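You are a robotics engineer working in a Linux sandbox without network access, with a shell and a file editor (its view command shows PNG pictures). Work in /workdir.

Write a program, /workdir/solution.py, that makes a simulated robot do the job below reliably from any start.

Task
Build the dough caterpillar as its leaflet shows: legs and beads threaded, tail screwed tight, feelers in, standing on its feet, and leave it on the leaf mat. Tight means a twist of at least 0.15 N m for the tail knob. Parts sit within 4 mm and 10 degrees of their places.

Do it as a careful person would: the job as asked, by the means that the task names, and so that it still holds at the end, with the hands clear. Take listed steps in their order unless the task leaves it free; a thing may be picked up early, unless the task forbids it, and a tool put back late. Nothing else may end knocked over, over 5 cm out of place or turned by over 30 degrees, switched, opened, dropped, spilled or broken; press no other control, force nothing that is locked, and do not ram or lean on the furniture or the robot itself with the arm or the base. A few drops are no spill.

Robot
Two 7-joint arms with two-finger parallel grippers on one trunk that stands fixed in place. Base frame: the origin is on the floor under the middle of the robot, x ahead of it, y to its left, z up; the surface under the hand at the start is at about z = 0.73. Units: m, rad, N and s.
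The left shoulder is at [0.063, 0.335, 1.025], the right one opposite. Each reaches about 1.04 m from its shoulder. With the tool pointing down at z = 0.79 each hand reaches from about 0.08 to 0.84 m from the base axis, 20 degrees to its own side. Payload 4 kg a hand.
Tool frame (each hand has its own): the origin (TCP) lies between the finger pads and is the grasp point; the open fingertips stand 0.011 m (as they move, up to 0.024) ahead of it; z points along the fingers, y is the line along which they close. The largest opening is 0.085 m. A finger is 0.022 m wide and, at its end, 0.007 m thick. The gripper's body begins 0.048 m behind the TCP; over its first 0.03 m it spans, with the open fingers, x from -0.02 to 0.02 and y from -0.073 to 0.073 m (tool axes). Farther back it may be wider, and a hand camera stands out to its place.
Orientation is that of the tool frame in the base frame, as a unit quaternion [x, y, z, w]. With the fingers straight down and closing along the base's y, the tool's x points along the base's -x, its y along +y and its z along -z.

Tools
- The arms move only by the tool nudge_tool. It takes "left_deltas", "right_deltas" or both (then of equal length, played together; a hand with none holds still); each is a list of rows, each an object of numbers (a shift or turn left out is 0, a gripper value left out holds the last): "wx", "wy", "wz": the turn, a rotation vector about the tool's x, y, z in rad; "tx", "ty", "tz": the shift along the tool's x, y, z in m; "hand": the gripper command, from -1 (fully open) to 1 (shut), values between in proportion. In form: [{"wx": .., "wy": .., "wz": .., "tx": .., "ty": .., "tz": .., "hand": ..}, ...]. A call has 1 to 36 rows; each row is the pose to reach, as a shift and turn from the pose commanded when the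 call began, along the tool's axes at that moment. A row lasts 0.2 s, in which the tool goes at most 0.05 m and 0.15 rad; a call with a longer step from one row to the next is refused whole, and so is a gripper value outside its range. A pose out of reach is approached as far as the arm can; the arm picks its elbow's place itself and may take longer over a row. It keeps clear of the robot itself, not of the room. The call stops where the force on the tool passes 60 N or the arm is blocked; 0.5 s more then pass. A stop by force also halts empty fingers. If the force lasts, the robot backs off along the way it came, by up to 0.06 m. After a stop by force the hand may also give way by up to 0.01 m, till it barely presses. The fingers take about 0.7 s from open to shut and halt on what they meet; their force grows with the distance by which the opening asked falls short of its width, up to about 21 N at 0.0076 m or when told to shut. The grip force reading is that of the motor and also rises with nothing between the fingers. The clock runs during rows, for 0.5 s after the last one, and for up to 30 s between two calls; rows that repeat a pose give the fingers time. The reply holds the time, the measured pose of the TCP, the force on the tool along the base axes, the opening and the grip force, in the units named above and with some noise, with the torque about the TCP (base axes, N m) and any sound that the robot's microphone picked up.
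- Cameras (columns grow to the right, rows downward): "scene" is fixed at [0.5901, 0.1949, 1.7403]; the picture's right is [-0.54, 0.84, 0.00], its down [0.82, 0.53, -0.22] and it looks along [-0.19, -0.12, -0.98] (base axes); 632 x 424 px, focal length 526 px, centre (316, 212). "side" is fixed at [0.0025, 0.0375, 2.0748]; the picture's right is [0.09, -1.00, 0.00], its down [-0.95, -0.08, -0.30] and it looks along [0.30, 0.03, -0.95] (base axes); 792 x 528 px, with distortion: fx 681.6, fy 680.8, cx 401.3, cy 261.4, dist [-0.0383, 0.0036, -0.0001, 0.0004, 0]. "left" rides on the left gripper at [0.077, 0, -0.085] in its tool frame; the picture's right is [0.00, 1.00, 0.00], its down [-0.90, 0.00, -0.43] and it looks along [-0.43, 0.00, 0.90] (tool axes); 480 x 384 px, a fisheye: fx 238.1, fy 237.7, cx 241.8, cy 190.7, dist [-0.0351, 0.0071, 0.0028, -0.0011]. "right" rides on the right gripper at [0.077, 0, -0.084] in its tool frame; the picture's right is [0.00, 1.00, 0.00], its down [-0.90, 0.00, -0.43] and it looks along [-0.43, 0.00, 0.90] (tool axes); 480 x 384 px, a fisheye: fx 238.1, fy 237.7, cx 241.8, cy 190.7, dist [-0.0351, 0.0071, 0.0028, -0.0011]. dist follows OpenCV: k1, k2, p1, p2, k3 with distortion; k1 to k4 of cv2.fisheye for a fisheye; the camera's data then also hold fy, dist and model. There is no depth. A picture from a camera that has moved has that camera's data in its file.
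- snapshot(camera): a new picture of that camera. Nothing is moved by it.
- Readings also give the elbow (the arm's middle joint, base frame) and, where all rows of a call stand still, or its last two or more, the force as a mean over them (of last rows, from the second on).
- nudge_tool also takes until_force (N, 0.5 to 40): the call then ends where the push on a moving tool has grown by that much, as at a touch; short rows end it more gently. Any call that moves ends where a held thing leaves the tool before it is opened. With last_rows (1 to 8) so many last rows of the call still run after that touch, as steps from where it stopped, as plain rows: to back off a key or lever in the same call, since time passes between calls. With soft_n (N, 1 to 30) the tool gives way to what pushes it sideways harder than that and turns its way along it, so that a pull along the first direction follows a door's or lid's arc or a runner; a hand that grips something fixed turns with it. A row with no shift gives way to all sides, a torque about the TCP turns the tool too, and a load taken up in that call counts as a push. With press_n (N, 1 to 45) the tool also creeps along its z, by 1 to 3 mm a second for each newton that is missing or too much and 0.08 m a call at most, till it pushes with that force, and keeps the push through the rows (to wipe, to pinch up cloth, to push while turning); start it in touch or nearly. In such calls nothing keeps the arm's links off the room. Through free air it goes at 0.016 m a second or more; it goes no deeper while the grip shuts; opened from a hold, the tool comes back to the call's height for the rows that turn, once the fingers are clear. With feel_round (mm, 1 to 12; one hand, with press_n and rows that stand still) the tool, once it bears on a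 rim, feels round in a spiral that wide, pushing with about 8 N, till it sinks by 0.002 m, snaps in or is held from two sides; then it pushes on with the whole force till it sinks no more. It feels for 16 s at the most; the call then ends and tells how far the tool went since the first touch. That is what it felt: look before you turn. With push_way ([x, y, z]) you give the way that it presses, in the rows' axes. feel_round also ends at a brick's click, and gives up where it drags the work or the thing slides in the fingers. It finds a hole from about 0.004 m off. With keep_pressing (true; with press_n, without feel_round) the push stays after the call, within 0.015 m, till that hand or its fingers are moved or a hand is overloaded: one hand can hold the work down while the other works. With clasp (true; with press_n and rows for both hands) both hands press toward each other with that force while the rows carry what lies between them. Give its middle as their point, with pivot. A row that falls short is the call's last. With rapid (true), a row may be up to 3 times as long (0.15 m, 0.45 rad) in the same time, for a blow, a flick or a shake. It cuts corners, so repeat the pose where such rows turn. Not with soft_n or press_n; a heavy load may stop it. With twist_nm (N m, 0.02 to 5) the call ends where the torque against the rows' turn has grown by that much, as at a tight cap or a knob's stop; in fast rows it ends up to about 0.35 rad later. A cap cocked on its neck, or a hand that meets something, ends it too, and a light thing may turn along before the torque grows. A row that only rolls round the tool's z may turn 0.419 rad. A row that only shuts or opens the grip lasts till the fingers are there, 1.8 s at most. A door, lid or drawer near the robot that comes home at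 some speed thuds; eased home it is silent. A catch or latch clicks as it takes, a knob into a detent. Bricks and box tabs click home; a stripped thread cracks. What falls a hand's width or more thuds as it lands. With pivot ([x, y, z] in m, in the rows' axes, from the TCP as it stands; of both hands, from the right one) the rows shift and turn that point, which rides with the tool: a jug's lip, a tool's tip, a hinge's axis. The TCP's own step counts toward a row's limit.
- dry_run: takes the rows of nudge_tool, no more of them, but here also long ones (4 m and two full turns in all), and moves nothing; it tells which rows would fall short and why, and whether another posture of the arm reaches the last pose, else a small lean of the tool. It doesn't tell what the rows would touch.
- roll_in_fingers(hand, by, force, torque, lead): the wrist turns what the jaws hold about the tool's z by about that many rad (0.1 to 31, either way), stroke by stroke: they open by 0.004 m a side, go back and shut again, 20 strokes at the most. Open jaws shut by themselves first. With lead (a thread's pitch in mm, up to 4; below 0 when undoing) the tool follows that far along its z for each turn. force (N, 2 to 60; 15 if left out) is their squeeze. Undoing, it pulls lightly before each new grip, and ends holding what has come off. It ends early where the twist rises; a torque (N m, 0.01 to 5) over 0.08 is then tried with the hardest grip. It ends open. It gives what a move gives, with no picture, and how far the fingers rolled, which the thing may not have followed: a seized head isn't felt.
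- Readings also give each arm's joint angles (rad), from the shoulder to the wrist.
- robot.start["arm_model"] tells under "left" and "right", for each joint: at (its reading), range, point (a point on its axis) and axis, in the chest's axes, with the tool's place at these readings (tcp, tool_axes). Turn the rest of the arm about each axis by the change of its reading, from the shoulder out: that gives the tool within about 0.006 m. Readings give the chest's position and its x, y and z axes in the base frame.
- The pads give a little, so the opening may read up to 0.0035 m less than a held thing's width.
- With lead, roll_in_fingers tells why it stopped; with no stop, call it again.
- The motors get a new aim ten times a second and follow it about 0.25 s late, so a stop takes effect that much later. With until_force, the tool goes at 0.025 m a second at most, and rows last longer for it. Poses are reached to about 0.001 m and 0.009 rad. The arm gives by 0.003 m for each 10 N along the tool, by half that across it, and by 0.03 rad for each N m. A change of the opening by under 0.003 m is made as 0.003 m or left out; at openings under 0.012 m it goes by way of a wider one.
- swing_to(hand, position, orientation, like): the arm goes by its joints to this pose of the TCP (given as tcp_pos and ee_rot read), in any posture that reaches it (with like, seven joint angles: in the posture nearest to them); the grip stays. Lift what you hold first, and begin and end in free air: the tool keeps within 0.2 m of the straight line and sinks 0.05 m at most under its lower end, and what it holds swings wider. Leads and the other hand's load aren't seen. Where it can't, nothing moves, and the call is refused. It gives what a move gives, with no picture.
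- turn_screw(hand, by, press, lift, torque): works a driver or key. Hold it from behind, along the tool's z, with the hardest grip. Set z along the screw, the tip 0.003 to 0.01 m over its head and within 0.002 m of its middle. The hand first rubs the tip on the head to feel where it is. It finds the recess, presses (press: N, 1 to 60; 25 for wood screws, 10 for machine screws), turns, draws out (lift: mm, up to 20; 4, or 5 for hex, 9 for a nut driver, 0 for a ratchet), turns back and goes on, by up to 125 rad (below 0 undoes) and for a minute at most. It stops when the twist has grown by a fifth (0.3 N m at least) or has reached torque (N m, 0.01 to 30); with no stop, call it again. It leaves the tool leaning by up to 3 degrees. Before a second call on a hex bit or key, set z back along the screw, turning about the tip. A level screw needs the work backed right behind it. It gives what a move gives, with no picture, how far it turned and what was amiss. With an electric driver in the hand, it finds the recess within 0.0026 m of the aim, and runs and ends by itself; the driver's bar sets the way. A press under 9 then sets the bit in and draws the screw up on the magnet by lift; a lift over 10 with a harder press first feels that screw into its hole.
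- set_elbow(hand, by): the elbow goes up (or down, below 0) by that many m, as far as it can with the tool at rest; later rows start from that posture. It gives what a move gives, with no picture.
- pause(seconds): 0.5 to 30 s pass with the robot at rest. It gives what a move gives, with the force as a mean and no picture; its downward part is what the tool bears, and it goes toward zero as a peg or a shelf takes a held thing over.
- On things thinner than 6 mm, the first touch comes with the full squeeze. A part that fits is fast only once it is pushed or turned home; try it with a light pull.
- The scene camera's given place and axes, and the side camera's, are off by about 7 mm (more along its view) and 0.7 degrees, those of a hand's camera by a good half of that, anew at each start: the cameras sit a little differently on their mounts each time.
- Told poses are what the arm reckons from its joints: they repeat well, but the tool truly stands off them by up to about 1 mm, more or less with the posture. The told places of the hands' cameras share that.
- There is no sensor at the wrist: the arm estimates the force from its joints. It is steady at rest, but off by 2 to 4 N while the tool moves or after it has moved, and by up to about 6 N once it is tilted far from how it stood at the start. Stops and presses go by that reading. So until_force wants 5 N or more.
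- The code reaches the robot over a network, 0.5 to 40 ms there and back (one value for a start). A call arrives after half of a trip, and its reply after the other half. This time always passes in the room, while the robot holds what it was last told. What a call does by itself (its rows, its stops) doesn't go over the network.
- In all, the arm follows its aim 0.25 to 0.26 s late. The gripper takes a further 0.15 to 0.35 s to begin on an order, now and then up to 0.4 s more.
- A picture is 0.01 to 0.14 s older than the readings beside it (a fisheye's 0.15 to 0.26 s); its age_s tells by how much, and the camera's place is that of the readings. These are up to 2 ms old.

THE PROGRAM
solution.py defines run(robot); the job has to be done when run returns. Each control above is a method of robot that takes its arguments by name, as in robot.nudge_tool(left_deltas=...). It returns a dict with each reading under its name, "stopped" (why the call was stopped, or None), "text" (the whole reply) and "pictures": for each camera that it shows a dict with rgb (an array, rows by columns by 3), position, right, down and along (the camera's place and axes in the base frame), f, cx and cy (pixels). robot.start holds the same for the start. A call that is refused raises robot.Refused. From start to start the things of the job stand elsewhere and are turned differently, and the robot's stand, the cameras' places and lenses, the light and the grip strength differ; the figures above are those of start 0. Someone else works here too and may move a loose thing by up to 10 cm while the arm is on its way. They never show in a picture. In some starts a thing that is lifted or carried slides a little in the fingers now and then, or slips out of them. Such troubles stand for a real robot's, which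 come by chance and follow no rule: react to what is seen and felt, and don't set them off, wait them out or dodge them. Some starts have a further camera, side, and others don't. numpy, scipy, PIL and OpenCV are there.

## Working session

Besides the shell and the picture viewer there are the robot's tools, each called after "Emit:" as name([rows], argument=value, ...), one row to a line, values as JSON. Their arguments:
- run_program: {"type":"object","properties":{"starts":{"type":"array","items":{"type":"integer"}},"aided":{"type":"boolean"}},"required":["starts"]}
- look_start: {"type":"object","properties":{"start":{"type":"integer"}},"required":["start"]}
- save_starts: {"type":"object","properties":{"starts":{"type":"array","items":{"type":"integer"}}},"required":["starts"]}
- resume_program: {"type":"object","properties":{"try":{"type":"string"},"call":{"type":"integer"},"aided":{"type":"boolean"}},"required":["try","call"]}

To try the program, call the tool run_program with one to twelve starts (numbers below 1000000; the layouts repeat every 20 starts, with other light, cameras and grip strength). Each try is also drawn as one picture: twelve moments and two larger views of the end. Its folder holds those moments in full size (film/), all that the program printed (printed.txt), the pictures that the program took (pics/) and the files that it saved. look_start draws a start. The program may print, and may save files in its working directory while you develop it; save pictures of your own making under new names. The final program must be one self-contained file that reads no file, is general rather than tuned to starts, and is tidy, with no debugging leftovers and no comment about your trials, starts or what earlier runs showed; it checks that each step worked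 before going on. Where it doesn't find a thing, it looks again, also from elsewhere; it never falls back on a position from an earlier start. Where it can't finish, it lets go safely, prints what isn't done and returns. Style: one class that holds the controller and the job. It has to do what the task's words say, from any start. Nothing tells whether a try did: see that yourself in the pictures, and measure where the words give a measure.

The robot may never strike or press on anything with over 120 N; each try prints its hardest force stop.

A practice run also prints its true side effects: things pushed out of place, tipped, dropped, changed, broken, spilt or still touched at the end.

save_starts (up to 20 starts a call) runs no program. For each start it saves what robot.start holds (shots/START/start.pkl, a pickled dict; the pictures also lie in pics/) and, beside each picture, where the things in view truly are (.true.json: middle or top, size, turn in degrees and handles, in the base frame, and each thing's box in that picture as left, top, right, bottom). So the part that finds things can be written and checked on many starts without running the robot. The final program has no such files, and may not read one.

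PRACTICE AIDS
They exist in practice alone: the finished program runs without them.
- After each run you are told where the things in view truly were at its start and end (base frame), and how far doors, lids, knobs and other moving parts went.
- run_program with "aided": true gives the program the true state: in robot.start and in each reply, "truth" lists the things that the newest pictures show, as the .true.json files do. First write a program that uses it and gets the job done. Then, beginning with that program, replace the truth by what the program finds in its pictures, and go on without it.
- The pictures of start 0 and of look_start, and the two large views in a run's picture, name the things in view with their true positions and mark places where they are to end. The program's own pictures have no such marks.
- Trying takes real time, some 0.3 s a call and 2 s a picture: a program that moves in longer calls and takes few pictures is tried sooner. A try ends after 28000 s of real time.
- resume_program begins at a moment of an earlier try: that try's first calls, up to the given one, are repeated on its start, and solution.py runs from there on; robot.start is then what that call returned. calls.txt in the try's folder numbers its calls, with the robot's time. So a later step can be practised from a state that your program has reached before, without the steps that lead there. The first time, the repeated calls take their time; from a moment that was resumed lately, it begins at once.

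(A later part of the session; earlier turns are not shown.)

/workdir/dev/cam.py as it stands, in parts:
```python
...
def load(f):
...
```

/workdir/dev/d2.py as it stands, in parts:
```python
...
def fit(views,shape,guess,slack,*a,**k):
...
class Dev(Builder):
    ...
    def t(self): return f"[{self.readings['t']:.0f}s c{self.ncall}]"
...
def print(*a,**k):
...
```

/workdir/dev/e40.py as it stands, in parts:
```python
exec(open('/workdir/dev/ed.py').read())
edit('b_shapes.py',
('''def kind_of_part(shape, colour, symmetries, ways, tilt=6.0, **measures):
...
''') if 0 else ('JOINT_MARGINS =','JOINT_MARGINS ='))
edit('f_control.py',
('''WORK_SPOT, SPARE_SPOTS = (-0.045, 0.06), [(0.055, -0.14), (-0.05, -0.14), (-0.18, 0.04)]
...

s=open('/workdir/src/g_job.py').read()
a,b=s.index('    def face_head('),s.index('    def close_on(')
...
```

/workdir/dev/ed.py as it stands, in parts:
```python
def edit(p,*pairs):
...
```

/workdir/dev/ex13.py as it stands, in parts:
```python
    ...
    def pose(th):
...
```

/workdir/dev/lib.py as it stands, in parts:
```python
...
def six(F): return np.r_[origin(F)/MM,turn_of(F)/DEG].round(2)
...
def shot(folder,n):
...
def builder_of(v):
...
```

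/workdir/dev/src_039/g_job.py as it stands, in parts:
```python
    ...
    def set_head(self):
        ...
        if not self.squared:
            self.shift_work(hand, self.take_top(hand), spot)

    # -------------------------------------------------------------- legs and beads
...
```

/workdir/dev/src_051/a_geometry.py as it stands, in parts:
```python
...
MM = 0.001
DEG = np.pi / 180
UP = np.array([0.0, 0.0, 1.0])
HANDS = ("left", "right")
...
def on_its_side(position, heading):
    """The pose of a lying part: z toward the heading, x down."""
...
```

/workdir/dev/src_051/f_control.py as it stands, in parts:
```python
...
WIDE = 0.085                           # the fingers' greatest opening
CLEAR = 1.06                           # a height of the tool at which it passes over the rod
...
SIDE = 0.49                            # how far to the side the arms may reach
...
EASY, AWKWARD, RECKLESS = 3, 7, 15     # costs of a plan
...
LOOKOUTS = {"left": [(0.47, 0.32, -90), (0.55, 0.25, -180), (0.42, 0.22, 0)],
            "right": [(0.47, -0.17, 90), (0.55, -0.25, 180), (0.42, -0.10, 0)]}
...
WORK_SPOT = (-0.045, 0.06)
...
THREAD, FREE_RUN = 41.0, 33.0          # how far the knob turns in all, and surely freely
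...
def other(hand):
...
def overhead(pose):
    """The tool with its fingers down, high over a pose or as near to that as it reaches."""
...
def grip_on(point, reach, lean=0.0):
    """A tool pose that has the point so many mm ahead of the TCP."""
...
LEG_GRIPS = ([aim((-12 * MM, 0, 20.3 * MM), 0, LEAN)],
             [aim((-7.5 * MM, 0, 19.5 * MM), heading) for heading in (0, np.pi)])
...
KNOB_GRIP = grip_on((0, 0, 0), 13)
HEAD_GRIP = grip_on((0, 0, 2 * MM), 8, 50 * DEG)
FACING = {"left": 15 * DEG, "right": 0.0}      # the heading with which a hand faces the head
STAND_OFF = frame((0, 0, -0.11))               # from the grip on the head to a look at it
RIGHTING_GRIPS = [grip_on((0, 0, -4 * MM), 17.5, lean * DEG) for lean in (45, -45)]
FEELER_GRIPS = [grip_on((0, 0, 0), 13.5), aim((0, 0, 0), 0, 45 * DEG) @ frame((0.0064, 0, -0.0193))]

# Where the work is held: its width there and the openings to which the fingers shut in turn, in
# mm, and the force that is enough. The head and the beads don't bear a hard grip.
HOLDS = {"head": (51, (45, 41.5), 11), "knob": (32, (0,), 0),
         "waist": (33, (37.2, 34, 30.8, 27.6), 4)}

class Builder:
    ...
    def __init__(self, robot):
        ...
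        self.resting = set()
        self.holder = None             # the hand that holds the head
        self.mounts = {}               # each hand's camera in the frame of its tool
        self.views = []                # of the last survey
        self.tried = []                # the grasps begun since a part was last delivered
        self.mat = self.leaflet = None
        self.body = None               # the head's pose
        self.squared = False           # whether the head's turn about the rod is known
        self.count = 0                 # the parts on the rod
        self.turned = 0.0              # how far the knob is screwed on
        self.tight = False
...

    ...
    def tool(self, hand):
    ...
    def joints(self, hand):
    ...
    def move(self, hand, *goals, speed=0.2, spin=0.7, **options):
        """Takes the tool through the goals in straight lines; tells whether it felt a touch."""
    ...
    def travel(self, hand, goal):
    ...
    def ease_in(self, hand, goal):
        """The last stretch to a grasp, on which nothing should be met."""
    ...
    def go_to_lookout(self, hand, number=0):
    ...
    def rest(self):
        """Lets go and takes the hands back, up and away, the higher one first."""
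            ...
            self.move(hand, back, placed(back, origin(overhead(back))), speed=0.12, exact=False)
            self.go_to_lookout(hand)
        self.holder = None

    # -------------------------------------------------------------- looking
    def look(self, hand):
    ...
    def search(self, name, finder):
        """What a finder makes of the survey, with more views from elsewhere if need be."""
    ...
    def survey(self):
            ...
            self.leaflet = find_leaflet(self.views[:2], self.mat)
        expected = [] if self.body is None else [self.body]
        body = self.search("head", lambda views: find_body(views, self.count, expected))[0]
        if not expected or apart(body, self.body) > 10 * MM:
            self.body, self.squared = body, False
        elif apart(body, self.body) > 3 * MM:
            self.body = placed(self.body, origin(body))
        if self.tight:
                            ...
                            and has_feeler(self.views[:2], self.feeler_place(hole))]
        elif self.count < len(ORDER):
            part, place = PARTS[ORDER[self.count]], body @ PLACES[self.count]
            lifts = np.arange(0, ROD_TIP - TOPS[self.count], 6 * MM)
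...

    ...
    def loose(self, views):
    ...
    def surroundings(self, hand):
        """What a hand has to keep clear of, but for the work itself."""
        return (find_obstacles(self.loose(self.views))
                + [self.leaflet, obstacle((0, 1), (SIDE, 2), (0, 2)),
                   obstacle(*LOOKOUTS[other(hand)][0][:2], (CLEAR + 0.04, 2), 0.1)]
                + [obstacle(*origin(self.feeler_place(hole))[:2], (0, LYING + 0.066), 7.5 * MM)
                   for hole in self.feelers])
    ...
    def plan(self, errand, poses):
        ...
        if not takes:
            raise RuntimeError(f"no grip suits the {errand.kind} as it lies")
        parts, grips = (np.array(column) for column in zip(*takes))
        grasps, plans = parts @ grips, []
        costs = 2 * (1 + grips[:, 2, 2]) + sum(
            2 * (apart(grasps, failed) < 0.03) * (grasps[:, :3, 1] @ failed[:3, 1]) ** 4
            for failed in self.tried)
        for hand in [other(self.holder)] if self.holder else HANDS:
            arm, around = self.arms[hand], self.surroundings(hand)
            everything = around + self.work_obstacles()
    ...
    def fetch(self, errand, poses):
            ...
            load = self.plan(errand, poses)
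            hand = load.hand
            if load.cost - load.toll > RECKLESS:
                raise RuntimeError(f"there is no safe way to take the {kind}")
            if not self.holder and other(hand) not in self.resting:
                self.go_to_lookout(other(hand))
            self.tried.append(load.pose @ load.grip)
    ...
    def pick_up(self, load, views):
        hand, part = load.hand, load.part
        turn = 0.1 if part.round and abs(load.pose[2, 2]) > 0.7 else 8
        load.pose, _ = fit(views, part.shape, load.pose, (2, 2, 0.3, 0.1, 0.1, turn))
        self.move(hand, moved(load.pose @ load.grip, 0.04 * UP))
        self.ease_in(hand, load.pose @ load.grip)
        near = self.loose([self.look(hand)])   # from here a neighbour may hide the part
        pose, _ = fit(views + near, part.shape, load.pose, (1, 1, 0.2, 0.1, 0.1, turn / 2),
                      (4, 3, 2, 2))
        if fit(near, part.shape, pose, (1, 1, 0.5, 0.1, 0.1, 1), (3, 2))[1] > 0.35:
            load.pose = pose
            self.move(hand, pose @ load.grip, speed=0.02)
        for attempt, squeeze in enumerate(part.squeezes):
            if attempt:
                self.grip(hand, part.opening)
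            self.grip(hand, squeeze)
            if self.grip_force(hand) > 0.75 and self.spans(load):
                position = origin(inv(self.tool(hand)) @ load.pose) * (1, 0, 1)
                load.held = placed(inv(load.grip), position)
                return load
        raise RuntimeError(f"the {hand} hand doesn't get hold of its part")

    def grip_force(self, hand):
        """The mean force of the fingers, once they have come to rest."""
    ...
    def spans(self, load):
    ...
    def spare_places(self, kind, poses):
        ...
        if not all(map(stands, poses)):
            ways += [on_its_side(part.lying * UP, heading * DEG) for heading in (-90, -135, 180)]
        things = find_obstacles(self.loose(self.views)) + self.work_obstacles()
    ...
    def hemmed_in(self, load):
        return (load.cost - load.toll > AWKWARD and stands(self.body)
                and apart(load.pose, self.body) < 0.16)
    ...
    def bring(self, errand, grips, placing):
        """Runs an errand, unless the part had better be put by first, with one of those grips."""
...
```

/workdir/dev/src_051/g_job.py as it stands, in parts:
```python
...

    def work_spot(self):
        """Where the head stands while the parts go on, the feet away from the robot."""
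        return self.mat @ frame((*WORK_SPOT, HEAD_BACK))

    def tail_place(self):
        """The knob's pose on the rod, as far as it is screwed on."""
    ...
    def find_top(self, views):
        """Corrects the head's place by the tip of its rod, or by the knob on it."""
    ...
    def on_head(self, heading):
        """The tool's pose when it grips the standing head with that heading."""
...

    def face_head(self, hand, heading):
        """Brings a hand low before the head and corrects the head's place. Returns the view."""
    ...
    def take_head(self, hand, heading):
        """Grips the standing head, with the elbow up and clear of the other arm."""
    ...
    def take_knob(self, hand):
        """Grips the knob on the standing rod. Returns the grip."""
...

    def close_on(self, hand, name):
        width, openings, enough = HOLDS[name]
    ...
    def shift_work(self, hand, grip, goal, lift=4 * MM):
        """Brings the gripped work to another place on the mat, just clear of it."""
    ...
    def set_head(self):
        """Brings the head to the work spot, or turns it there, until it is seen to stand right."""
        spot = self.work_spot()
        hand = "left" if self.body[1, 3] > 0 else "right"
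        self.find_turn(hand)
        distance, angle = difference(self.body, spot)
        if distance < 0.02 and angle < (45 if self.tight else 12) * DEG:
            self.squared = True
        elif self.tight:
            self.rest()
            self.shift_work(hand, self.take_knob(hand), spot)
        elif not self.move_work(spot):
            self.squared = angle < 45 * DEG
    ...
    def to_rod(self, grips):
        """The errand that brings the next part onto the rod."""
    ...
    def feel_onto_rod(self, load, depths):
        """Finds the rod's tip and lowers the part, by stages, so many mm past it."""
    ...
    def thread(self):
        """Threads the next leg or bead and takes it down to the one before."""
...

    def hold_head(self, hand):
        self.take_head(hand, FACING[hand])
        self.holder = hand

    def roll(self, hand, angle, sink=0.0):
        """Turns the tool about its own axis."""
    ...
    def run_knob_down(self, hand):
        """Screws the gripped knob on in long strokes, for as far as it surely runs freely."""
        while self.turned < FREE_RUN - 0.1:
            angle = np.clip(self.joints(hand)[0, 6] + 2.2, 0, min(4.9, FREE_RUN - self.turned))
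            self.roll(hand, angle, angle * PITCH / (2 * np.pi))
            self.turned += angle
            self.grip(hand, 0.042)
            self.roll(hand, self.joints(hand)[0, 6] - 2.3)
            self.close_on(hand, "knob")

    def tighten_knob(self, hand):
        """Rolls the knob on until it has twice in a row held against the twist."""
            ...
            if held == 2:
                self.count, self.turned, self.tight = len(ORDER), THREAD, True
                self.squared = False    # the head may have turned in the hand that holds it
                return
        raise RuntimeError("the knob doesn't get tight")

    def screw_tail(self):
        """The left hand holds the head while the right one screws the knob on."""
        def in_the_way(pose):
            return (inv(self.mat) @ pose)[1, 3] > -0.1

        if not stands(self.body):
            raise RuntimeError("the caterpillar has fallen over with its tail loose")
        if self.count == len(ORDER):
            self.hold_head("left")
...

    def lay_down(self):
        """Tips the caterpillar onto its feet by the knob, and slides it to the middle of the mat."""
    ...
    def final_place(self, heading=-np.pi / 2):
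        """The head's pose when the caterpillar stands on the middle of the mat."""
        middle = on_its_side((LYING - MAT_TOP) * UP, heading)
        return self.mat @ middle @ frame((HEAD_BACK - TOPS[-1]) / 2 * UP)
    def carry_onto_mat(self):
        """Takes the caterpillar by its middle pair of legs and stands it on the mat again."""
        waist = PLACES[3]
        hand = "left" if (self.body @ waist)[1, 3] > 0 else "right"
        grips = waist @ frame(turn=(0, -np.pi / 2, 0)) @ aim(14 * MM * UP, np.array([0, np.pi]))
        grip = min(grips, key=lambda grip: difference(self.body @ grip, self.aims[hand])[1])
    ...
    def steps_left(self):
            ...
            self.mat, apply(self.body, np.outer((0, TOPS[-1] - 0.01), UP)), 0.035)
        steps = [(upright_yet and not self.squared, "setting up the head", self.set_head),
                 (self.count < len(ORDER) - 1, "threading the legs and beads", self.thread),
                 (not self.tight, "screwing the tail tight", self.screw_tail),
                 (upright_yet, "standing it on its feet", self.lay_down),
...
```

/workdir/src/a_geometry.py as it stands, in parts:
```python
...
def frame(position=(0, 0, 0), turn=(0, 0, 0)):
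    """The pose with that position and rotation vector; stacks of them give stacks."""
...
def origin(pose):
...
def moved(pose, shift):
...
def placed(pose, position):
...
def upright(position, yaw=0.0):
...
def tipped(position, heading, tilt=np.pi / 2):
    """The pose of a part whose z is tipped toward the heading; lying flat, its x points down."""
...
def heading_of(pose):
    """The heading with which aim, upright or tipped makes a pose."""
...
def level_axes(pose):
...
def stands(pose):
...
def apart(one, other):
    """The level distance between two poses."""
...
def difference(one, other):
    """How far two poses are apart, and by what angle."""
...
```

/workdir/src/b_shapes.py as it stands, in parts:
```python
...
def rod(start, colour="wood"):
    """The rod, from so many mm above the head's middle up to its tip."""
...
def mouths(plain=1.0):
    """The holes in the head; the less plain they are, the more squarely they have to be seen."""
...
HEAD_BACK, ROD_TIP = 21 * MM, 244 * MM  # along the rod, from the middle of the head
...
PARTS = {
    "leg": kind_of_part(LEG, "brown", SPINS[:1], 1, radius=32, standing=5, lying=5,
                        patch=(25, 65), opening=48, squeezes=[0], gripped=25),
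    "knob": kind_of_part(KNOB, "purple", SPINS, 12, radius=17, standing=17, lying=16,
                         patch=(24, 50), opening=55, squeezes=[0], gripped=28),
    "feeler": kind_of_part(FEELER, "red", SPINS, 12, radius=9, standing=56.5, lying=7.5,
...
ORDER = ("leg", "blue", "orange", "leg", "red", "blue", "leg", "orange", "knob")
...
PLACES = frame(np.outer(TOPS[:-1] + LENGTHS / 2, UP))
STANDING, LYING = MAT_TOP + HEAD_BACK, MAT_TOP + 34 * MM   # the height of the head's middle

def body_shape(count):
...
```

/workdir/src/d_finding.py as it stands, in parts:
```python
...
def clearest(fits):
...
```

```bash
cd /workdir && cat > dev/e52.py <<'EOF'
exec(open('/workdir/dev/ed.py').read())
edit('f_control.py',
('''HEAD_GRIP = grip_on((0, 0, 2 * MM), 8, 50 * DEG)
FACING = {"left": 15 * DEG, "right": 0.0}      # the heading with which a hand faces the head
STAND_OFF = frame((0, 0, -0.11))               # from the grip on the head to a look at it
RIGHTING_GRIPS = [grip_on((0, 0, -4 * MM), 17.5, lean * DEG) for lean in (45, -45)]
''','''RIGHTING_GRIPS = [grip_on((0, 0, -4 * MM), 17.5, lean * DEG) for lean in (45, -45)]
'''),
('''
# Where the work is held:''','''# The same in the head's frame, where the standing work is held from the side.
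HEAD_GRIP = grip_on((0, 0, 2 * MM), 8, 50 * DEG)
TOE_GRIP = WAIST @ upright((0, 0, 0), np.pi) @ grip_on((-29.3 * MM, 0, 0), 6, 45 * DEG)
STAND_OFF = frame((0, 0, -0.11))               # from such a grip to a look at the work
FACING = {"left": 15 * DEG, "right": 0.0}      # the heading with which a hand faces the head

# Where the work is held:'''),
('''HOLDS = {"head": (51, (45, 41.5), 11), "knob": (32, (0,), 0),
         "waist": (33, (37.2, 34, 30.8, 27.6), 4)}''',
'''HOLDS = {"head": (51, (45, 41.5), 11), "knob": (32, (0,), 0), "leg": (28, (0,), 0),
         "toes": (56, (46,), 0), "waist": (33, (37.2, 34, 30.8, 27.6), 4)}'''),
('''        self.holder = None             # the hand that holds the head
''',''),
('''since a part was last delivered
''','''since a part was last delivered
        self.weak = 0                  # how many of them gave no hold
'''),
('''        self.squared = False           # whether the head's turn about the rod is known
''','''        self.squared = False           # whether the work has been seen to stand right
'''),
('''            self.go_to_lookout(hand)
        self.holder = None
''','''            self.go_to_lookout(hand)
'''),
('''        expected = [] if self.body is None else [self.body]
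        body = self.search("head", lambda views: find_body(views, self.count, expected))[0]
        if not expected or apart(body, self.body) > 10 * MM:
            self.body, self.squared = body, False
        elif apart(body, self.body) > 3 * MM:
''','''        body = self.search("head", lambda views: find_body(views, self.count, self.body))[0]
        distance, angle = (np.inf, np.inf) if self.body is None else difference(body, self.body)
        if distance > 10 * MM or angle > 10 * DEG:
            self.body, self.squared = body, False
        elif distance > 3 * MM:
'''),
('''        elif self.count < len(ORDER):
            part, place''','''        else:
            self.count = min(self.count, len(ORDER) - 1)   # a loose knob may have come off again
            part, place'''),
('''        return (find_obstacles(self.loose(self.views))
                + [self.leaflet, obstacle((0, 1), (SIDE, 2), (0, 2)),
                   obstacle(*LOOKOUTS[other(hand)][0][:2], (CLEAR + 0.04, 2), 0.1)]
''','''        x, y, _ = LOOKOUTS[other(hand)][0]
        other_arm = [obstacle(x, y, (CLEAR + 0.04, 2), 0.1), obstacle((0.1, x), y, (1.36, 2), 0.06)]
        return (find_obstacles(self.loose(self.views)) + other_arm
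                + [self.leaflet, obstacle((0, 1), (SIDE, 2), (0, 2))]
'''),
('''            raise RuntimeError(f"no grip suits the {errand.kind} as it lies")
''','''            return Record(cost=np.inf, toll=0, pose=poses[0])
'''),
('''            2 * (apart(grasps, failed) < 0.03) * (grasps[:, :3, 1] @ failed[:3, 1]) ** 4
            for failed in self.tried)
        for hand in [other(self.holder)] if self.holder else HANDS:
''','''            3 * (apart(grasps, failed) < 0.03) * (grasps[:, :3, 1] @ failed[:3, 1]) ** 2
            for failed in self.tried[-3:])
        for hand in HANDS:
'''),
('''            hand = load.hand
            if load.cost - load.toll > RECKLESS:
                raise RuntimeError(f"there is no safe way to take the {kind}")
            if not self.holder and other(hand) not in self.resting:
''','''            if load.cost >= load.toll + RECKLESS:
                raise RuntimeError(f"there is no safe way to take the {kind}")
            hand = load.hand
            if other(hand) not in self.resting:
'''),
('''        turn = 0.1 if part.round and abs(load.pose[2, 2]) > 0.7 else 8
        load.pose, _ = fit(views, part.shape, load.pose, (2, 2, 0.3, 0.1, 0.1, turn))
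''','''        load.pose, _ = fit_loose(views, part, part.shape, load.pose, 2, 8, (8, 5, 3, 2, 2))
'''),
('''        pose, _ = fit(views + near, part.shape, load.pose, (1, 1, 0.2, 0.1, 0.1, turn / 2),
                      (4, 3, 2, 2))
''','''        pose, _ = fit_loose(views + near, part, part.shape, load.pose, 1, 4, (4, 3, 2, 2))
'''),
('''        for attempt, squeeze in enumerate(part.squeezes):
            if attempt:
                self.grip(hand, part.opening)
            self.grip(hand, squeeze)
            if self.grip_force(hand) > 0.75 and self.spans(load):
                position = origin(inv(self.tool(hand)) @ load.pose) * (1, 0, 1)
                load.held = placed(inv(load.grip), position)
                return load
        raise RuntimeError(f"the {hand} hand doesn't get hold of its part")
''','''        self.grip(hand, part.squeezes[:self.weak + 1][-1])
        if self.grip_force(hand) < 1.15 or not self.spans(load):
            self.weak += 1
            raise RuntimeError(f"the {hand} hand doesn't get hold of its part")
        load.held = placed(inv(load.grip), origin(inv(self.tool(hand)) @ load.pose) * (1, 0, 1))
        return load
'''),
('''            self.tried = []
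''','''            self.tried, self.weak = [], 0
'''),
('on_its_side(part.lying','tipped(part.lying'),
('''        return (load.cost - load.toll > AWKWARD and stands(self.body)''','''        return (load.cost > load.toll + AWKWARD and stands(self.body)'''),
)
edit('b_shapes.py',
('''STANDING, LYING =''','''WAIST, LEGS_ON = PLACES[3], 7          # the middle leg, and the count of parts with the last one
STANDING, LYING ='''))
s=open('src/g_job.py').read()
a=s.index('    def work_spot(self):'); b=s.index('    def tail_place(self):')
s=s[:a]+'''    def work_spot(self):
        """Where the work stands: feet away from the robot till the legs are on, then to the right."""
        return self.mat @ upright((*WORK_SPOT, HEAD_BACK), -np.pi / 2 * (self.count >= LEGS_ON))

'''+s[b:]
a=s.index('    def face_head(self, hand, heading):'); b=s.index('    def close_on(self, hand, name):')
s=s[:a]+'''    def face_work(self, hand, grasp):
        """Brings a hand near a grasp from the side and corrects the work's place. Returns the view."""
        self.travel(hand, grasp @ STAND_OFF)
        view = self.look(hand)
        slack = (1, 3, 0.5, 0.1, 0.1, 3 if self.count else 0.1)
        self.body, score = fit([view], body_shape(self.count), self.body, slack,
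                               axes=level_axes(grasp))
        if score < 0.45:
            raise RuntimeError("the head isn't where it was")
        return view

    def find_turn(self, hand):
        """Finds how the head is turned about its rod; holes that don't show face elsewhere."""
        view = self.face_work(hand, self.on_head(FACING[hand]))
        holes, slack = mouths(0.65), (0.1, 0.1, 0.7, 0.1, 0.1, 4)
        body, score = clearest(fit([view], holes, guess, slack, (4, 2, 2))
                               for guess in upright(origin(self.body), np.arange(-40, 41, 5) * DEG))
        self.body = upright(origin(self.body), heading_of(body) if score > 0.65 else 65 * DEG)

    def take_from_side(self, hand, grip, name):
        """Grips the standing work by its head or its toes."""
        self.face_work(hand, self.body @ grip)
        self.move(hand, self.body @ grip @ frame((0, 0, -0.04)), speed=0.1)
        self.ease_in(hand, self.body @ grip)
        self.close_on(hand, name)

    def take_top(self, hand):
        """Grips the leg or the knob that is uppermost on the standing rod. Returns the grip."""
        kind = ORDER[self.count - 1]
        grip = (self.tail_place() @ KNOB_GRIP if kind == "knob"
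                else PLACES[self.count - 1] @ LEG_GRIPS[1][0])
        over = moved(grip, 0.06 * UP)
        self.travel(hand, self.body @ over)
        self.grip(hand, PARTS[kind].opening + 7 * MM)
        self.find_top([self.look(hand)])
        self.move(hand, self.body @ over)
        self.ease_in(hand, self.body @ grip)
        self.close_on(hand, kind)
        return grip

'''+s[b:]
open('src/g_job.py','w').write(s)
edit('g_job.py',
('''            self.squared = False
            self.shift_work(hand, self.take_head(hand, heading), goal)
''','''            self.squared, grip = False, inv(self.body) @ self.on_head(heading)
            self.take_from_side(hand, grip, "head")
            self.shift_work(hand, grip, goal)
'''),
('''        """Brings the head to the work spot, or turns it there, until it is seen to stand right."""
        spot = self.work_spot()
        hand = "left" if self.body[1, 3] > 0 else "right"
        self.find_turn(hand)
        distance, angle = difference(self.body, spot)
        if distance < 0.02 and angle < (45 if self.tight else 12) * DEG:
            self.squared = True
        elif self.tight:
            self.rest()
            self.shift_work(hand, self.take_knob(hand), spot)
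''','''        """Brings the work to its spot, or turns it there, until it is seen to stand right."""
        spot = self.work_spot()
        if not self.count:
            self.find_turn("left" if self.body[1, 3] > 0 else "right")
        distance, angle = difference(self.body, spot)
        if distance < 0.02 and angle < 12 * DEG:
            self.squared = True
        elif distance < 0.02 and self.count == LEGS_ON:
            self.shift_work("left", self.take_top("left"), placed(spot, origin(self.body)), 0)
'''),
('''    def hold_head(self, hand):
        self.take_head(hand, FACING[hand])
        self.holder = hand
''','''    def put_on_knob(self):
        """Sets the knob on the rod's tip, at the start of the thread."""
        self.turned = 0.0
        self.bring(self.to_rod([KNOB_GRIP]), [KNOB_GRIP] + RIGHTING_GRIPS,
                   lambda load: self.feel_onto_rod(load, (7,)))
'''),
('''                self.count, self.turned, self.tight = len(ORDER), THREAD, True
                self.squared = False    # the head may have turned in the hand that holds it
''','''                self.turned, self.tight = THREAD, True
'''),
('''            angle = np.clip(self.joints(hand)[0, 6] + 2.2, 0, min(4.9, FREE_RUN - self.turned))
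''','''            angle = np.clip(2.2 - self.joints(hand)[0, 6], 0, min(4.9, FREE_RUN - self.turned))
'''),
('''            self.roll(hand, self.joints(hand)[0, 6] - 2.3)
''','''            self.roll(hand, -2.3 - self.joints(hand)[0, 6])
'''),
('self.take_knob(hand),\n','self.take_top(hand),\n'),
('on_its_side((LYING','tipped((LYING'),
('''        waist = PLACES[3]
        hand = "left" if (self.body @ waist)[1, 3] > 0 else "right"
        grips = waist @''','''        hand = "left" if (self.body @ WAIST)[1, 3] > 0 else "right"
        grips = WAIST @'''),
('''        steps = [(upright_yet and not self.squared, "setting up the head", self.set_head),
                 (self.count < len(ORDER) - 1, "threading the legs and beads", self.thread),
''','''        askew = not self.squared or difference(self.body, self.work_spot())[1] > 45 * DEG
        steps = [(askew and not self.tight, "setting up the head", self.set_head),
                 (self.count < len(ORDER) - 1, "threading the legs and beads", self.thread),
                 (self.count < len(ORDER), "putting on the tail knob", self.put_on_knob),
'''),
)
s=open('src/g_job.py').read()
a=s.index('    def screw_tail(self):'); b=s.index('    def lay_down(self):')
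s=s[:a]+'''    def screw_tail(self):
        """The right hand holds the middle pair of legs while the left one screws the knob on."""
        self.take_from_side("right", TOE_GRIP, "toes")
        self.take_top("left")
        self.run_knob_down("left")
        self.tighten_knob("left")

'''+s[b:]
open('src/g_job.py','w').write(s)
EOF
python3 dev/e52.py && grep -n "on_its_side\|holder\|take_knob\|take_head\|face_head" src/* dev/d2.py dev/t9.py dev/t22.py; cat dev/mk.py; cat > dev/t52.py <<'EOF'
exec(open('dev/lib.py').read())
vs=[shot('040_start6',n) for n in (86,87)]
b=builder_of(vs[-1]); b.views=vs[-2:]
for h in HANDS:
    a=b.arms[h]; print(h,'q7 axis . tool z',a.axes[6]@a.tool[:3,2],a.limits[:,6],b.joints(h))
print(six(b.body),b.count)
def go(h,route,j=None):
    j=b.joints(h) if j is None else j
    for g in route:
        m=follow(b.arms[h],j,g[None]); j=m.joints; print('  ',h,'swing',(m.swing/DEG).round(),'strain',m.strain.round(2),j[0].round(2),'elbow',m.bones[0,-1,0].round(2))
    return j
g=b.body@PLACES[6]@LEG_GRIPS[1][0]; sp=b.work_spot(); e=sp@PLACES[6]@LEG_GRIPS[1][0]
print('turn'); go('left',[overhead(g),g,e])
print('toes'); t=sp@TOE_GRIP; go('right',[overhead(t@STAND_OFF),t@STAND_OFF,t])
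print(foresee(b.arms['right'],b.joints('right'),[x[None] for x in (overhead(t@STAND_OFF),t@STAND_OFF,t)],WIDE,b.surroundings('right'))[1])
print('knob'); k=sp@b.tail_place()@KNOB_GRIP; go('left',[overhead(k),k]); go('right',[overhead(k),k])
EOF
python3 dev/t52.py
```

```text
dev/d2.py:13:    if c in('pick_up','find_top','face_head','find_holes'):
dev/t9.py:27:    b.take_head=lambda h,heading:heading; b.shift_work=shift; b.survey=b.rest=lambda:None; b.tried=[]
dev/t9.py:29:    b.fetch=fetch; b.find_loose=lambda kind:[p for k,p,c in items if k==kind]; b.hold_head=lambda h:setattr(b,'holder',h)
dev/t9.py:33:        b.holder=None
dev/t9.py:44:            if b.count==9: b.body=b.mat@on_its_side((0,0.122,0.034),-np.pi/2)
dev/t22.py:10:        if kind!='leg' and (r.random()<0.7 or count==9): return on_its_side(p+(MAT_TOP+part.lying)*UP,yaw)
import sys,glob
src=''.join(open(f).read() for f in sorted(glob.glob('/workdir/src/[a-y]_*.py')))
args=sys.argv[1:]
if not args: src+=open('/workdir/src/z_run.py').read()
for f in args:
    if f.endswith('.pkl'): src+='\nRESUME='+repr(open(f,'rb').read())+'\n'
    elif f.endswith('.py'): src+='\n\n'+open(f).read()
    else: src+='\n'+f+'\n'
open('/workdir/solution.py','w').write(src)
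compile(src,'solution.py','exec')
left q7 axis . tool z 0.9999999999999983 [-3.0543  3.0543] [[ 0.098  0.227  0.101  1.391 -0.021  1.524 -1.573]]
right q7 axis . tool z -0.9999999999995911 [-3.0543  3.0543] [[ 0.735  0.321  0.543  1.302 -0.168  1.566 -1.784]]
[490.88 101.97 752.83   0.     0.     0.14] 7
turn
   left swing [-270.] strain [0.] [ 0.02  0.54 -0.83  1.27  0.39  1.5   2.33] elbow [0.27 0.33 1.39]
   left swing [-0.] strain [0.] [ 0.02  0.61 -0.8   1.49  0.45  1.23  2.27] elbow [0.3  0.33 1.37]
   left swing [270.] strain [0.] [ 0.7   0.49  0.35  1.51 -0.18  1.17 -1.9 ] elbow [0.22 0.21 1.39]
toes
   right swing [0.] strain [0.] [ 0.88  0.57  0.48  1.07 -0.26  1.55 -2.02] elbow [ 0.21 -0.16  1.38]
   right swing [-0.] strain [0.] [ 0.34  0.55  0.16  1.81 -1.12  0.99 -1.01] elbow [ 0.27 -0.26  1.38]
   right swing [0.] strain [0.] [ 0.44  0.73  0.08  1.78 -1.31  0.8  -0.9 ] elbow [ 0.32 -0.22  1.34]
[0.3745]
knob
   left swing [0.] strain [0.] [ 0.48  0.43 -0.01  1.26  0.01  1.45 -2.07] elbow [0.22 0.25 1.41]
   left swing [-0.] strain [0.] [ 0.48  0.45 -0.02  1.36  0.01  1.34 -2.07] elbow [0.22 0.25 1.4 ]
   right swing [180.] strain [0.] [ 0.74  0.79 -0.14  0.63  0.1   1.72  0.75] elbow [ 0.28 -0.13  1.32]
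   right swing [0.] strain [0.] [ 0.73  0.78 -0.14  0.78  0.1   1.59  0.74] elbow [ 0.28 -0.14  1.33]
```

```bash
cd /workdir && sed -i 's/@ LEG_GRIPS\[1\]\[0\])/@ LEG_GRIPS[1][1])/' src/g_job.py && sed -i "s/'face_head'/'face_work'/" dev/d2.py && sed -i 's/LEG_GRIPS\[1\]\[0\]/LEG_GRIPS[1][1]/g' dev/t52.py && python3 dev/t52.py | head -8; cat dev/t9.py dev/t22.py; ls runs/040_start6/state* runs/040_start13/state*; grep SURVEY runs/040_start13/log.txt | cut -c1-90;  grep SURVEY runs/040_start6/log.txt | cut -c1-90
```

```text
left q7 axis . tool z 0.9999999999999983 [-3.0543  3.0543] [[ 0.098  0.227  0.101  1.391 -0.021  1.524 -1.573]]
right q7 axis . tool z -0.9999999999995911 [-3.0543  3.0543] [[ 0.735  0.321  0.543  1.302 -0.168  1.566 -1.784]]
[490.88 101.97 752.83   0.     0.     0.14] 7
turn
   left swing [-90.] strain [0.] [ 0.32  0.43 -0.27  1.28  0.11  1.45 -0.59] elbow [0.23 0.28 1.41]
   left swing [-0.] strain [0.] [ 0.32  0.5  -0.27  1.5   0.14  1.16 -0.61] elbow [0.25 0.27 1.4 ]
   left swing [-90.] strain [0.] [ 0.08  0.57 -0.65  1.48  0.36  1.21  0.79] elbow [0.28 0.32 1.38]
toes
exec(open('dev/t7.py').read().split("if __name__=='__main__':\n  for s in range(20):\n    b,tr=fake(s); b.body=b.work_spot(); items")[0])
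class Stop(Exception): pass
def explain(b,p,depth):
    arm=b.arms[p.hand]; G=p.pose@p.grip; around=b.surroundings(p.hand); ev=around+b.work_obstacles(); over=p.end@p.grip
    q=b.joints(p.hand); out=f'    {p.hand} part {origin(p.pose)[:2].round(3)} grasp heading {heading_of(G)/DEG:.0f} end heading {heading_of(over)/DEG:.0f} cost {p.cost:.1f}:'
    for name,route,op,obs in (('reach',[overhead(G),moved(G,HOVER*UP),G],p.part.opening,ev),('carry',p.route,p.part.gripped,ev),('lower',[over,moved(over,-depth*UP)],p.part.gripped,around)):
        route=[r[None] for r in route]; q2,base=foresee(arm,q,route,op,[],p.pose[None]); qq=q; st=0
        for r in route: m=follow(arm,qq,r); qq=m.joints; st=max(st,m.strain[0])
        out+=f'\n       {name} base {base[0]:.1f} strain {st:.2f} q {qq[0].round(1)}'
        for o in obs:
            c=foresee(arm,q,route,op,[o],p.pose[None])[1][0]-base[0]
            if c>0.15: out+=f' [{o.low[:2].round(2)} z{o.high[2]:.2f} r{o.radius:.3f}: {c:.1f} gap {15*(1-np.sqrt(c/3)):.0f}]'
        q=q2
    print(out)

def trial(s,drop=None,verbose=True):
    b,tr=fake(s); b.body=b.work_spot(); items=items_of(s,tr)
    ly=([t['centre'][1] for t in tr if 'leaflet' in t['name']]+[0.06])[0]
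    b.leaflet=obstacle((0.645,2),(ly-0.22,ly+0.22),(0,0.995),slope=0.72)
    job.find_obstacles=lambda v:[obstacle(*c[:2],(0,TABLE+PARTS[k].standing+PARTS[k].lying),PARTS[k].radius) for k,p,c in items]
    out=[]; t0=time.time()
    def fetch(e,poses):
        b.p=b.plan(e,poses); b.kind=e.kind
        if b.p.cost-b.p.toll>verbose: print(s,'count',b.count); explain(b,b.p,e.depth)
        raise Stop
    def shift(h,g,goal): b.body=goal; out.append(f'SHIFT{h[0]}{g/DEG:.0f}')
    b.take_head=lambda h,heading:heading; b.shift_work=shift; b.survey=b.rest=lambda:None; b.tried=[]
    t=[t for t in tr if 'head' in t['name']][0]; b.body=upright([*t['centre'][:2],STANDING],t['yaw']*DEG); out.append(str(b.move_work(b.work_spot()))[0]); b.body=b.work_spot()
    b.fetch=fetch; b.find_loose=lambda kind:[p for k,p,c in items if k==kind]; b.hold_head=lambda h:setattr(b,'holder',h)
    while len(b.feelers)<2 and len(out)<22:
        try: (b.thread if b.count<8 else b.screw_tail if b.count<9 else b.add_feeler)()
        except Stop: pass
        b.holder=None
        if b.count<9: b.body=b.work_spot()
        p=b.p; items[:]=[it for it in items if apart(it[1],p.pose)>1e-4]
        staged=p.end[2,3]<0.85 if b.count<9 else not stands(p.end)
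        tag=''
        if drop and drop[0]==b.count:
            P=drop[1](b.kind); drop=None; tag=f'DROP({P[0,3]:.2f},{P[1,3]:.2f},{heading_of(P)/DEG:.0f}{"" if stands(P) else "L"})'
            items.append([b.kind,P,origin(P)+0.01*(b.kind=='leg')*P[:3,0]])
        elif staged: P=moved(p.end,-LIFT*UP); items.append([b.kind,P,origin(P)+(0.01*(b.kind=='leg'),0,0)]); tag='>'+'ACBD'[np.argmin([norm(origin(P)[:2]-origin(b.mat)[:2]-q) for q in SPARE_SPOTS])]+'L'*(not stands(P))
        elif b.count<9:
            b.count+=1
            if b.count==9: b.body=b.mat@on_its_side((0,0.122,0.034),-np.pi/2)
        else: b.feelers.append(min({0,1}-set(b.feelers),key=lambda h:b.feeler_place(h)[0,3]))
        out.append(f"{b.kind[0].upper()}{p.hand[0]}{'/' if p.grip[2,2]>-.95 else '|'}{'H' if p.route[0][2,3]>1 else ''}{p.cost-p.toll:.1f}{tag}")
    print(s,' '.join(out),round(time.time()-t0),flush=True)
if __name__=='__main__':
    for s in map(int,sys.argv[1:]): trial(s,None,4.5)
exec(open('dev/t9.py').read().split("if __name__=='__main__':\n    for s in map")[0])
for seed in map(int,sys.argv[1:]):
    r=np.random.default_rng(seed); count=r.choice([0,3,6,2,1,4,7,8,9,9,5])
    def where(kind):
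        while True:
            d=r.uniform(0.055,0.16); a=r.uniform(0,6.28); p=np.array([0.49,0.1,0])+d*toward(a)
            if seed%2 or count==9: p=np.array([r.uniform(0.35,0.63),r.uniform(0.22 if count==9 else -0.3,0.4),0])
            if p[0]<0.63: break
        part=PARTS[kind]; yaw=r.uniform(-3.14,3.14)
        if kind!='leg' and (r.random()<0.7 or count==9): return on_its_side(p+(MAT_TOP+part.lying)*UP,yaw)
        return upright(p+(MAT_TOP+part.standing)*UP,yaw)
    trial(seed%20,(count,where),7)
runs/040_start13/state_0017.pkl
runs/040_start13/state_0044.pkl
runs/040_start13/state_0058.pkl
runs/040_start13/state_0100.pkl
runs/040_start13/state_0139.pkl
runs/040_start13/state_0179.pkl
runs/040_start13/state_0190.pkl
runs/040_start13/state_0204.pkl
runs/040_start13/state_0235.pkl
runs/040_start13/state_0277.pkl
runs/040_start13/state_0317.pkl
runs/040_start13/state_0359.pkl
runs/040_start13/state_0399.pkl
runs/040_start13/state_0439.pkl
runs/040_start13/state_0528.pkl
runs/040_start13/state_0542.pkl
runs/040_start13/state_0565.pkl
runs/040_start13/state_0602.pkl
runs/040_start13/state_0639.pkl
runs/040_start6/state_0018.pkl
runs/040_start6/state_0046.pkl
runs/040_start6/state_0060.pkl
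runs/040_start6/state_0102.pkl
runs/040_start6/state_0142.pkl
runs/040_start6/state_0182.pkl
runs/040_start6/state_0213.pkl
runs/040_start6/state_0255.pkl
runs/040_start6/state_0295.pkl
runs/040_start6/state_0335.pkl
runs/040_start6/state_0375.pkl
runs/040_start6/state_0415.pkl
runs/040_start6/state_0504.pkl
runs/040_start6/state_0532.pkl
runs/040_start6/state_0563.pkl
runs/040_start6/state_0594.pkl
runs/040_start6/state_0625.pkl
SURVEY [22s c17] 07:28:37 count 0 body [551.61  -7.24 752.91] 0.0 squared False tight Fals
SURVEY [77s c44] 07:29:42 count 0 body [490.48 100.69 753.  ] 0.0 squared False tight Fals
SURVEY [108s c58] 07:30:22 count 0 body [489.32 100.21 752.32] 1.6 squared True tight Fals
SURVEY [178s c100] 07:32:23 count 1 body [488.52 101.12 752.32] 1.6 squared True tight Fal
SURVEY [235s c139] 07:34:04 count 2 body [487.87 101.11 752.32] 1.6 squared True tight Fal
SURVEY [292s c179] 07:35:29 count 3 body [487.8  100.63 752.32] 1.6 squared True tight Fal
SURVEY [312s c190] 07:35:52 count 3 body [487.8  100.63 752.32] 1.6 squared False tight Fa
SURVEY [343s c204] 07:36:24 count 3 body [487.17  99.83 752.97] 2.3 squared True tight Fal
SURVEY [400s c235] 07:37:35 count 3 body [487.17  99.83 752.97] 2.3 squared True tight Fal
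SURVEY [464s c277] 07:38:49 count 4 body [487.91 101.24 752.97] 2.3 squared True tight Fal
SURVEY [517s c317] 07:40:12 count 5 body [487.87 100.59 752.97] 2.3 squared True tight Fal
SURVEY [579s c359] 07:41:34 count 6 body [487.7  100.67 752.97] 2.3 squared True tight Fal
SURVEY [628s c399] 07:42:34 count 7 body [487.71 100.96 752.97] 2.3 squared True tight Fal
SURVEY [674s c439] 07:43:37 count 8 body [487.55 100.11 752.97] 2.3 squared True tight Fal
SURVEY [900s c528] 07:58:37 count 9 body [486.96  97.8  753.03] -13.4 squared False tight 
SURVEY [930s c542] 07:59:06 count 9 body [486.44  98.5  752.93] -14.4 squared True tight T
SURVEY [979s c565] 08:00:50 count 9 body [540.03 161.59 765.75] -91.1 squared True tight T
SURVEY [1027s c602] 08:02:03 count 9 body [539.63 161.68 765.61] -91.0 squared True tight 
SURVEY [1078s c639] 08:03:18 count 9 body [540.38 161.7  765.91] -91.3 squared True tight 
SURVEY [29s c18] 07:28:14 count 0 body [517.8  -13.47 752.88] -0.0 squared False tight Fal
SURVEY [88s c46] 07:29:30 count 0 body [490.26  99.84 753.  ] 0.2 squared False tight Fals
SURVEY [118s c60] 07:30:06 count 0 body [489.47 100.85 752.83] 0.1 squared True tight Fals
SURVEY [188s c102] 07:32:08 count 1 body [491.34 104.2  752.83] 0.1 squared True tight Fal
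SURVEY [248s c142] 07:34:01 count 2 body [490.7  102.36 752.83] 0.1 squared True tight Fal
SURVEY [306s c182] 07:35:21 count 3 body [489.96 102.73 752.83] 0.1 squared True tight Fal
SURVEY [365s c213] 07:36:41 count 3 body [489.96 102.73 752.83] 0.1 squared True tight Fal
SURVEY [429s c255] 07:38:05 count 4 body [490.04 102.99 752.83] 0.1 squared True tight Fal
SURVEY [483s c295] 07:39:33 count 5 body [490.23 102.65 752.83] 0.1 squared True tight Fal
SURVEY [535s c335] 07:40:55 count 6 body [490.09 103.07 752.83] 0.1 squared True tight Fal
SURVEY [588s c375] 07:42:01 count 7 body [490.29 102.93 752.83] 0.1 squared True tight Fal
SURVEY [637s c415] 07:43:07 count 8 body [490.88 101.97 752.83] 0.1 squared True tight Fal
SURVEY [877s c504] 07:58:52 count 9 body [491.79 103.26 752.88] -30.2 squared False tight 
SURVEY [932s c532] 08:00:13 count 9 body [488.9   98.3  752.92] -96.2 squared False tight 
SURVEY [1004s c563] 08:02:30 count 9 body [491.36 101.22 752.87] -157.9 squared False tigh
SURVEY [1079s c594] 08:05:34 count 9 body [489.58  99.08 752.81] 139.8 squared False tight
SURVEY [1154s c625] 08:08:29 count 9 body [490.71  98.62 752.79] 70.8 squared False tight 
SURVEY [1209s c653] 08:09:51 count 9 body [489.71  99.93 752.89] 6.9 squared False tight T
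```

```bash
cd /workdir && sed -i 's/on_its_side/tipped/g; s/b.take_head=lambda h,heading:heading;/b.take_from_side=lambda *a:None;/; s/; b.hold_head=lambda h:setattr(b,.holder.,h)//; s/b.screw_tail if/b.put_on_knob if/; s/{g\/DEG:.0f}/{heading_of(g)\/DEG:.0f}/' dev/t9.py dev/t22.py && (timeout 500 python3 dev/t9.py 0 3 9 12 > v/t9.txt 2>&1 &) ; cat > dev/t53.py <<'EOF'
exec(open('dev/lib.py').read())
for f in sorted(glob.glob('runs/040_*/snap_*find_turn*')+glob.glob('runs/039_*/snap_*find_turn*')):
    folder=f.split('/')[1]; n=int(f.split('snap_')[1][:3]); v=shot(folder,n); b=builder_of(v)
    if b.count: continue
    b.travel=lambda *a:None; b.look=lambda h:v
    t=[t['yaw'] for t in v.truth or [] if 'head' in t['name']]
    b.find_turn(v.hand)
    holes, slack = mouths(0.65), (0.1, 0.1, 0.7, 0.1, 0.1, 4)
    body, score = clearest(fit([v], holes, guess, slack, (4, 2, 2)) for guess in upright(origin(b.body), np.arange(-40, 41, 5) * DEG))
    print(folder,n,v.hand,'est',round(heading_of(b.body)/DEG,1),'true',t,'score',round(score,2),flush=True)
EOF
timeout 550 python3 dev/t53.py; cat v/t9.txt; for d in runs/04[1-9]* runs/05*; do echo $d $(head -c 200 $d/calls.txt | head -2 | tr '\n' ' '); done
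```

```text
040_start10 4 left est -5.3 true [-5.0] score 0.94
040_start10 8 left est 3.5 true [3.0] score 0.94
040_start11 4 left est 65.0 true [-15.0] score 0.55
040_start11 8 left est -0.5 true [0.0] score 0.92
040_start12 4 left est 32.1 true [33.0] score 0.85
040_start12 8 left est 1.3 true [0.0] score 0.96
040_start13 4 right est 19.4 true [20.0] score 0.96
040_start13 8 left est 1.6 true [1.0] score 0.97
040_start3 4 left est 31.7 true [32.0] score 0.93
040_start3 8 left est 0.4 true [1.0] score 0.93
040_start6 4 right est -13.6 true [-14.0] score 0.88
040_start6 8 left est 0.1 true [0.0] score 0.93
040_start8 4 left est -3.3 true [-3.0] score 0.95
040_start8 8 left est 0.7 true [0.0] score 0.95
040_start9 4 left est 65.0 true [-23.0] score 0.53
040_start9 8 left est 65.0 true [-89.0] score 0.12
040_start9 12 left est 65.0 true [-154.0] score 0.09
040_start9 16 left est 65.0 true [141.0] score 0.15
040_start9 20 left est 65.0 true [75.0] score 0.34
runs/041_start6 1 1.3 s nudge_tool 2 2.2 s nudge_tool
runs/042_start6 1 1.3 s nudge_tool 2 2.2 s nudge_tool
runs/043_start6 1 1.3 s nudge_tool 2 2.2 s nudge_tool
runs/044_start6 1 1.3 s nudge_tool 2 2.2 s nudge_tool
runs/045_start6 1 1.3 s nudge_tool 2 2.2 s nudge_tool
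runs/046_start6 1 1.3 s nudge_tool 2 2.2 s nudge_tool
runs/047_start11 1 1.3 s nudge_tool 2 2.6 s nudge_tool
runs/048_start6 1 1.3 s nudge_tool 2 2.2 s nudge_tool
runs/049_start6 1 1.3 s nudge_tool 2 2.2 s nudge_tool
runs/050_start6 1 1.3 s nudge_tool 2 2.2 s nudge_tool
runs/051_start6 1 1.3 s nudge_tool 2 2.2 s nudge_tool
```

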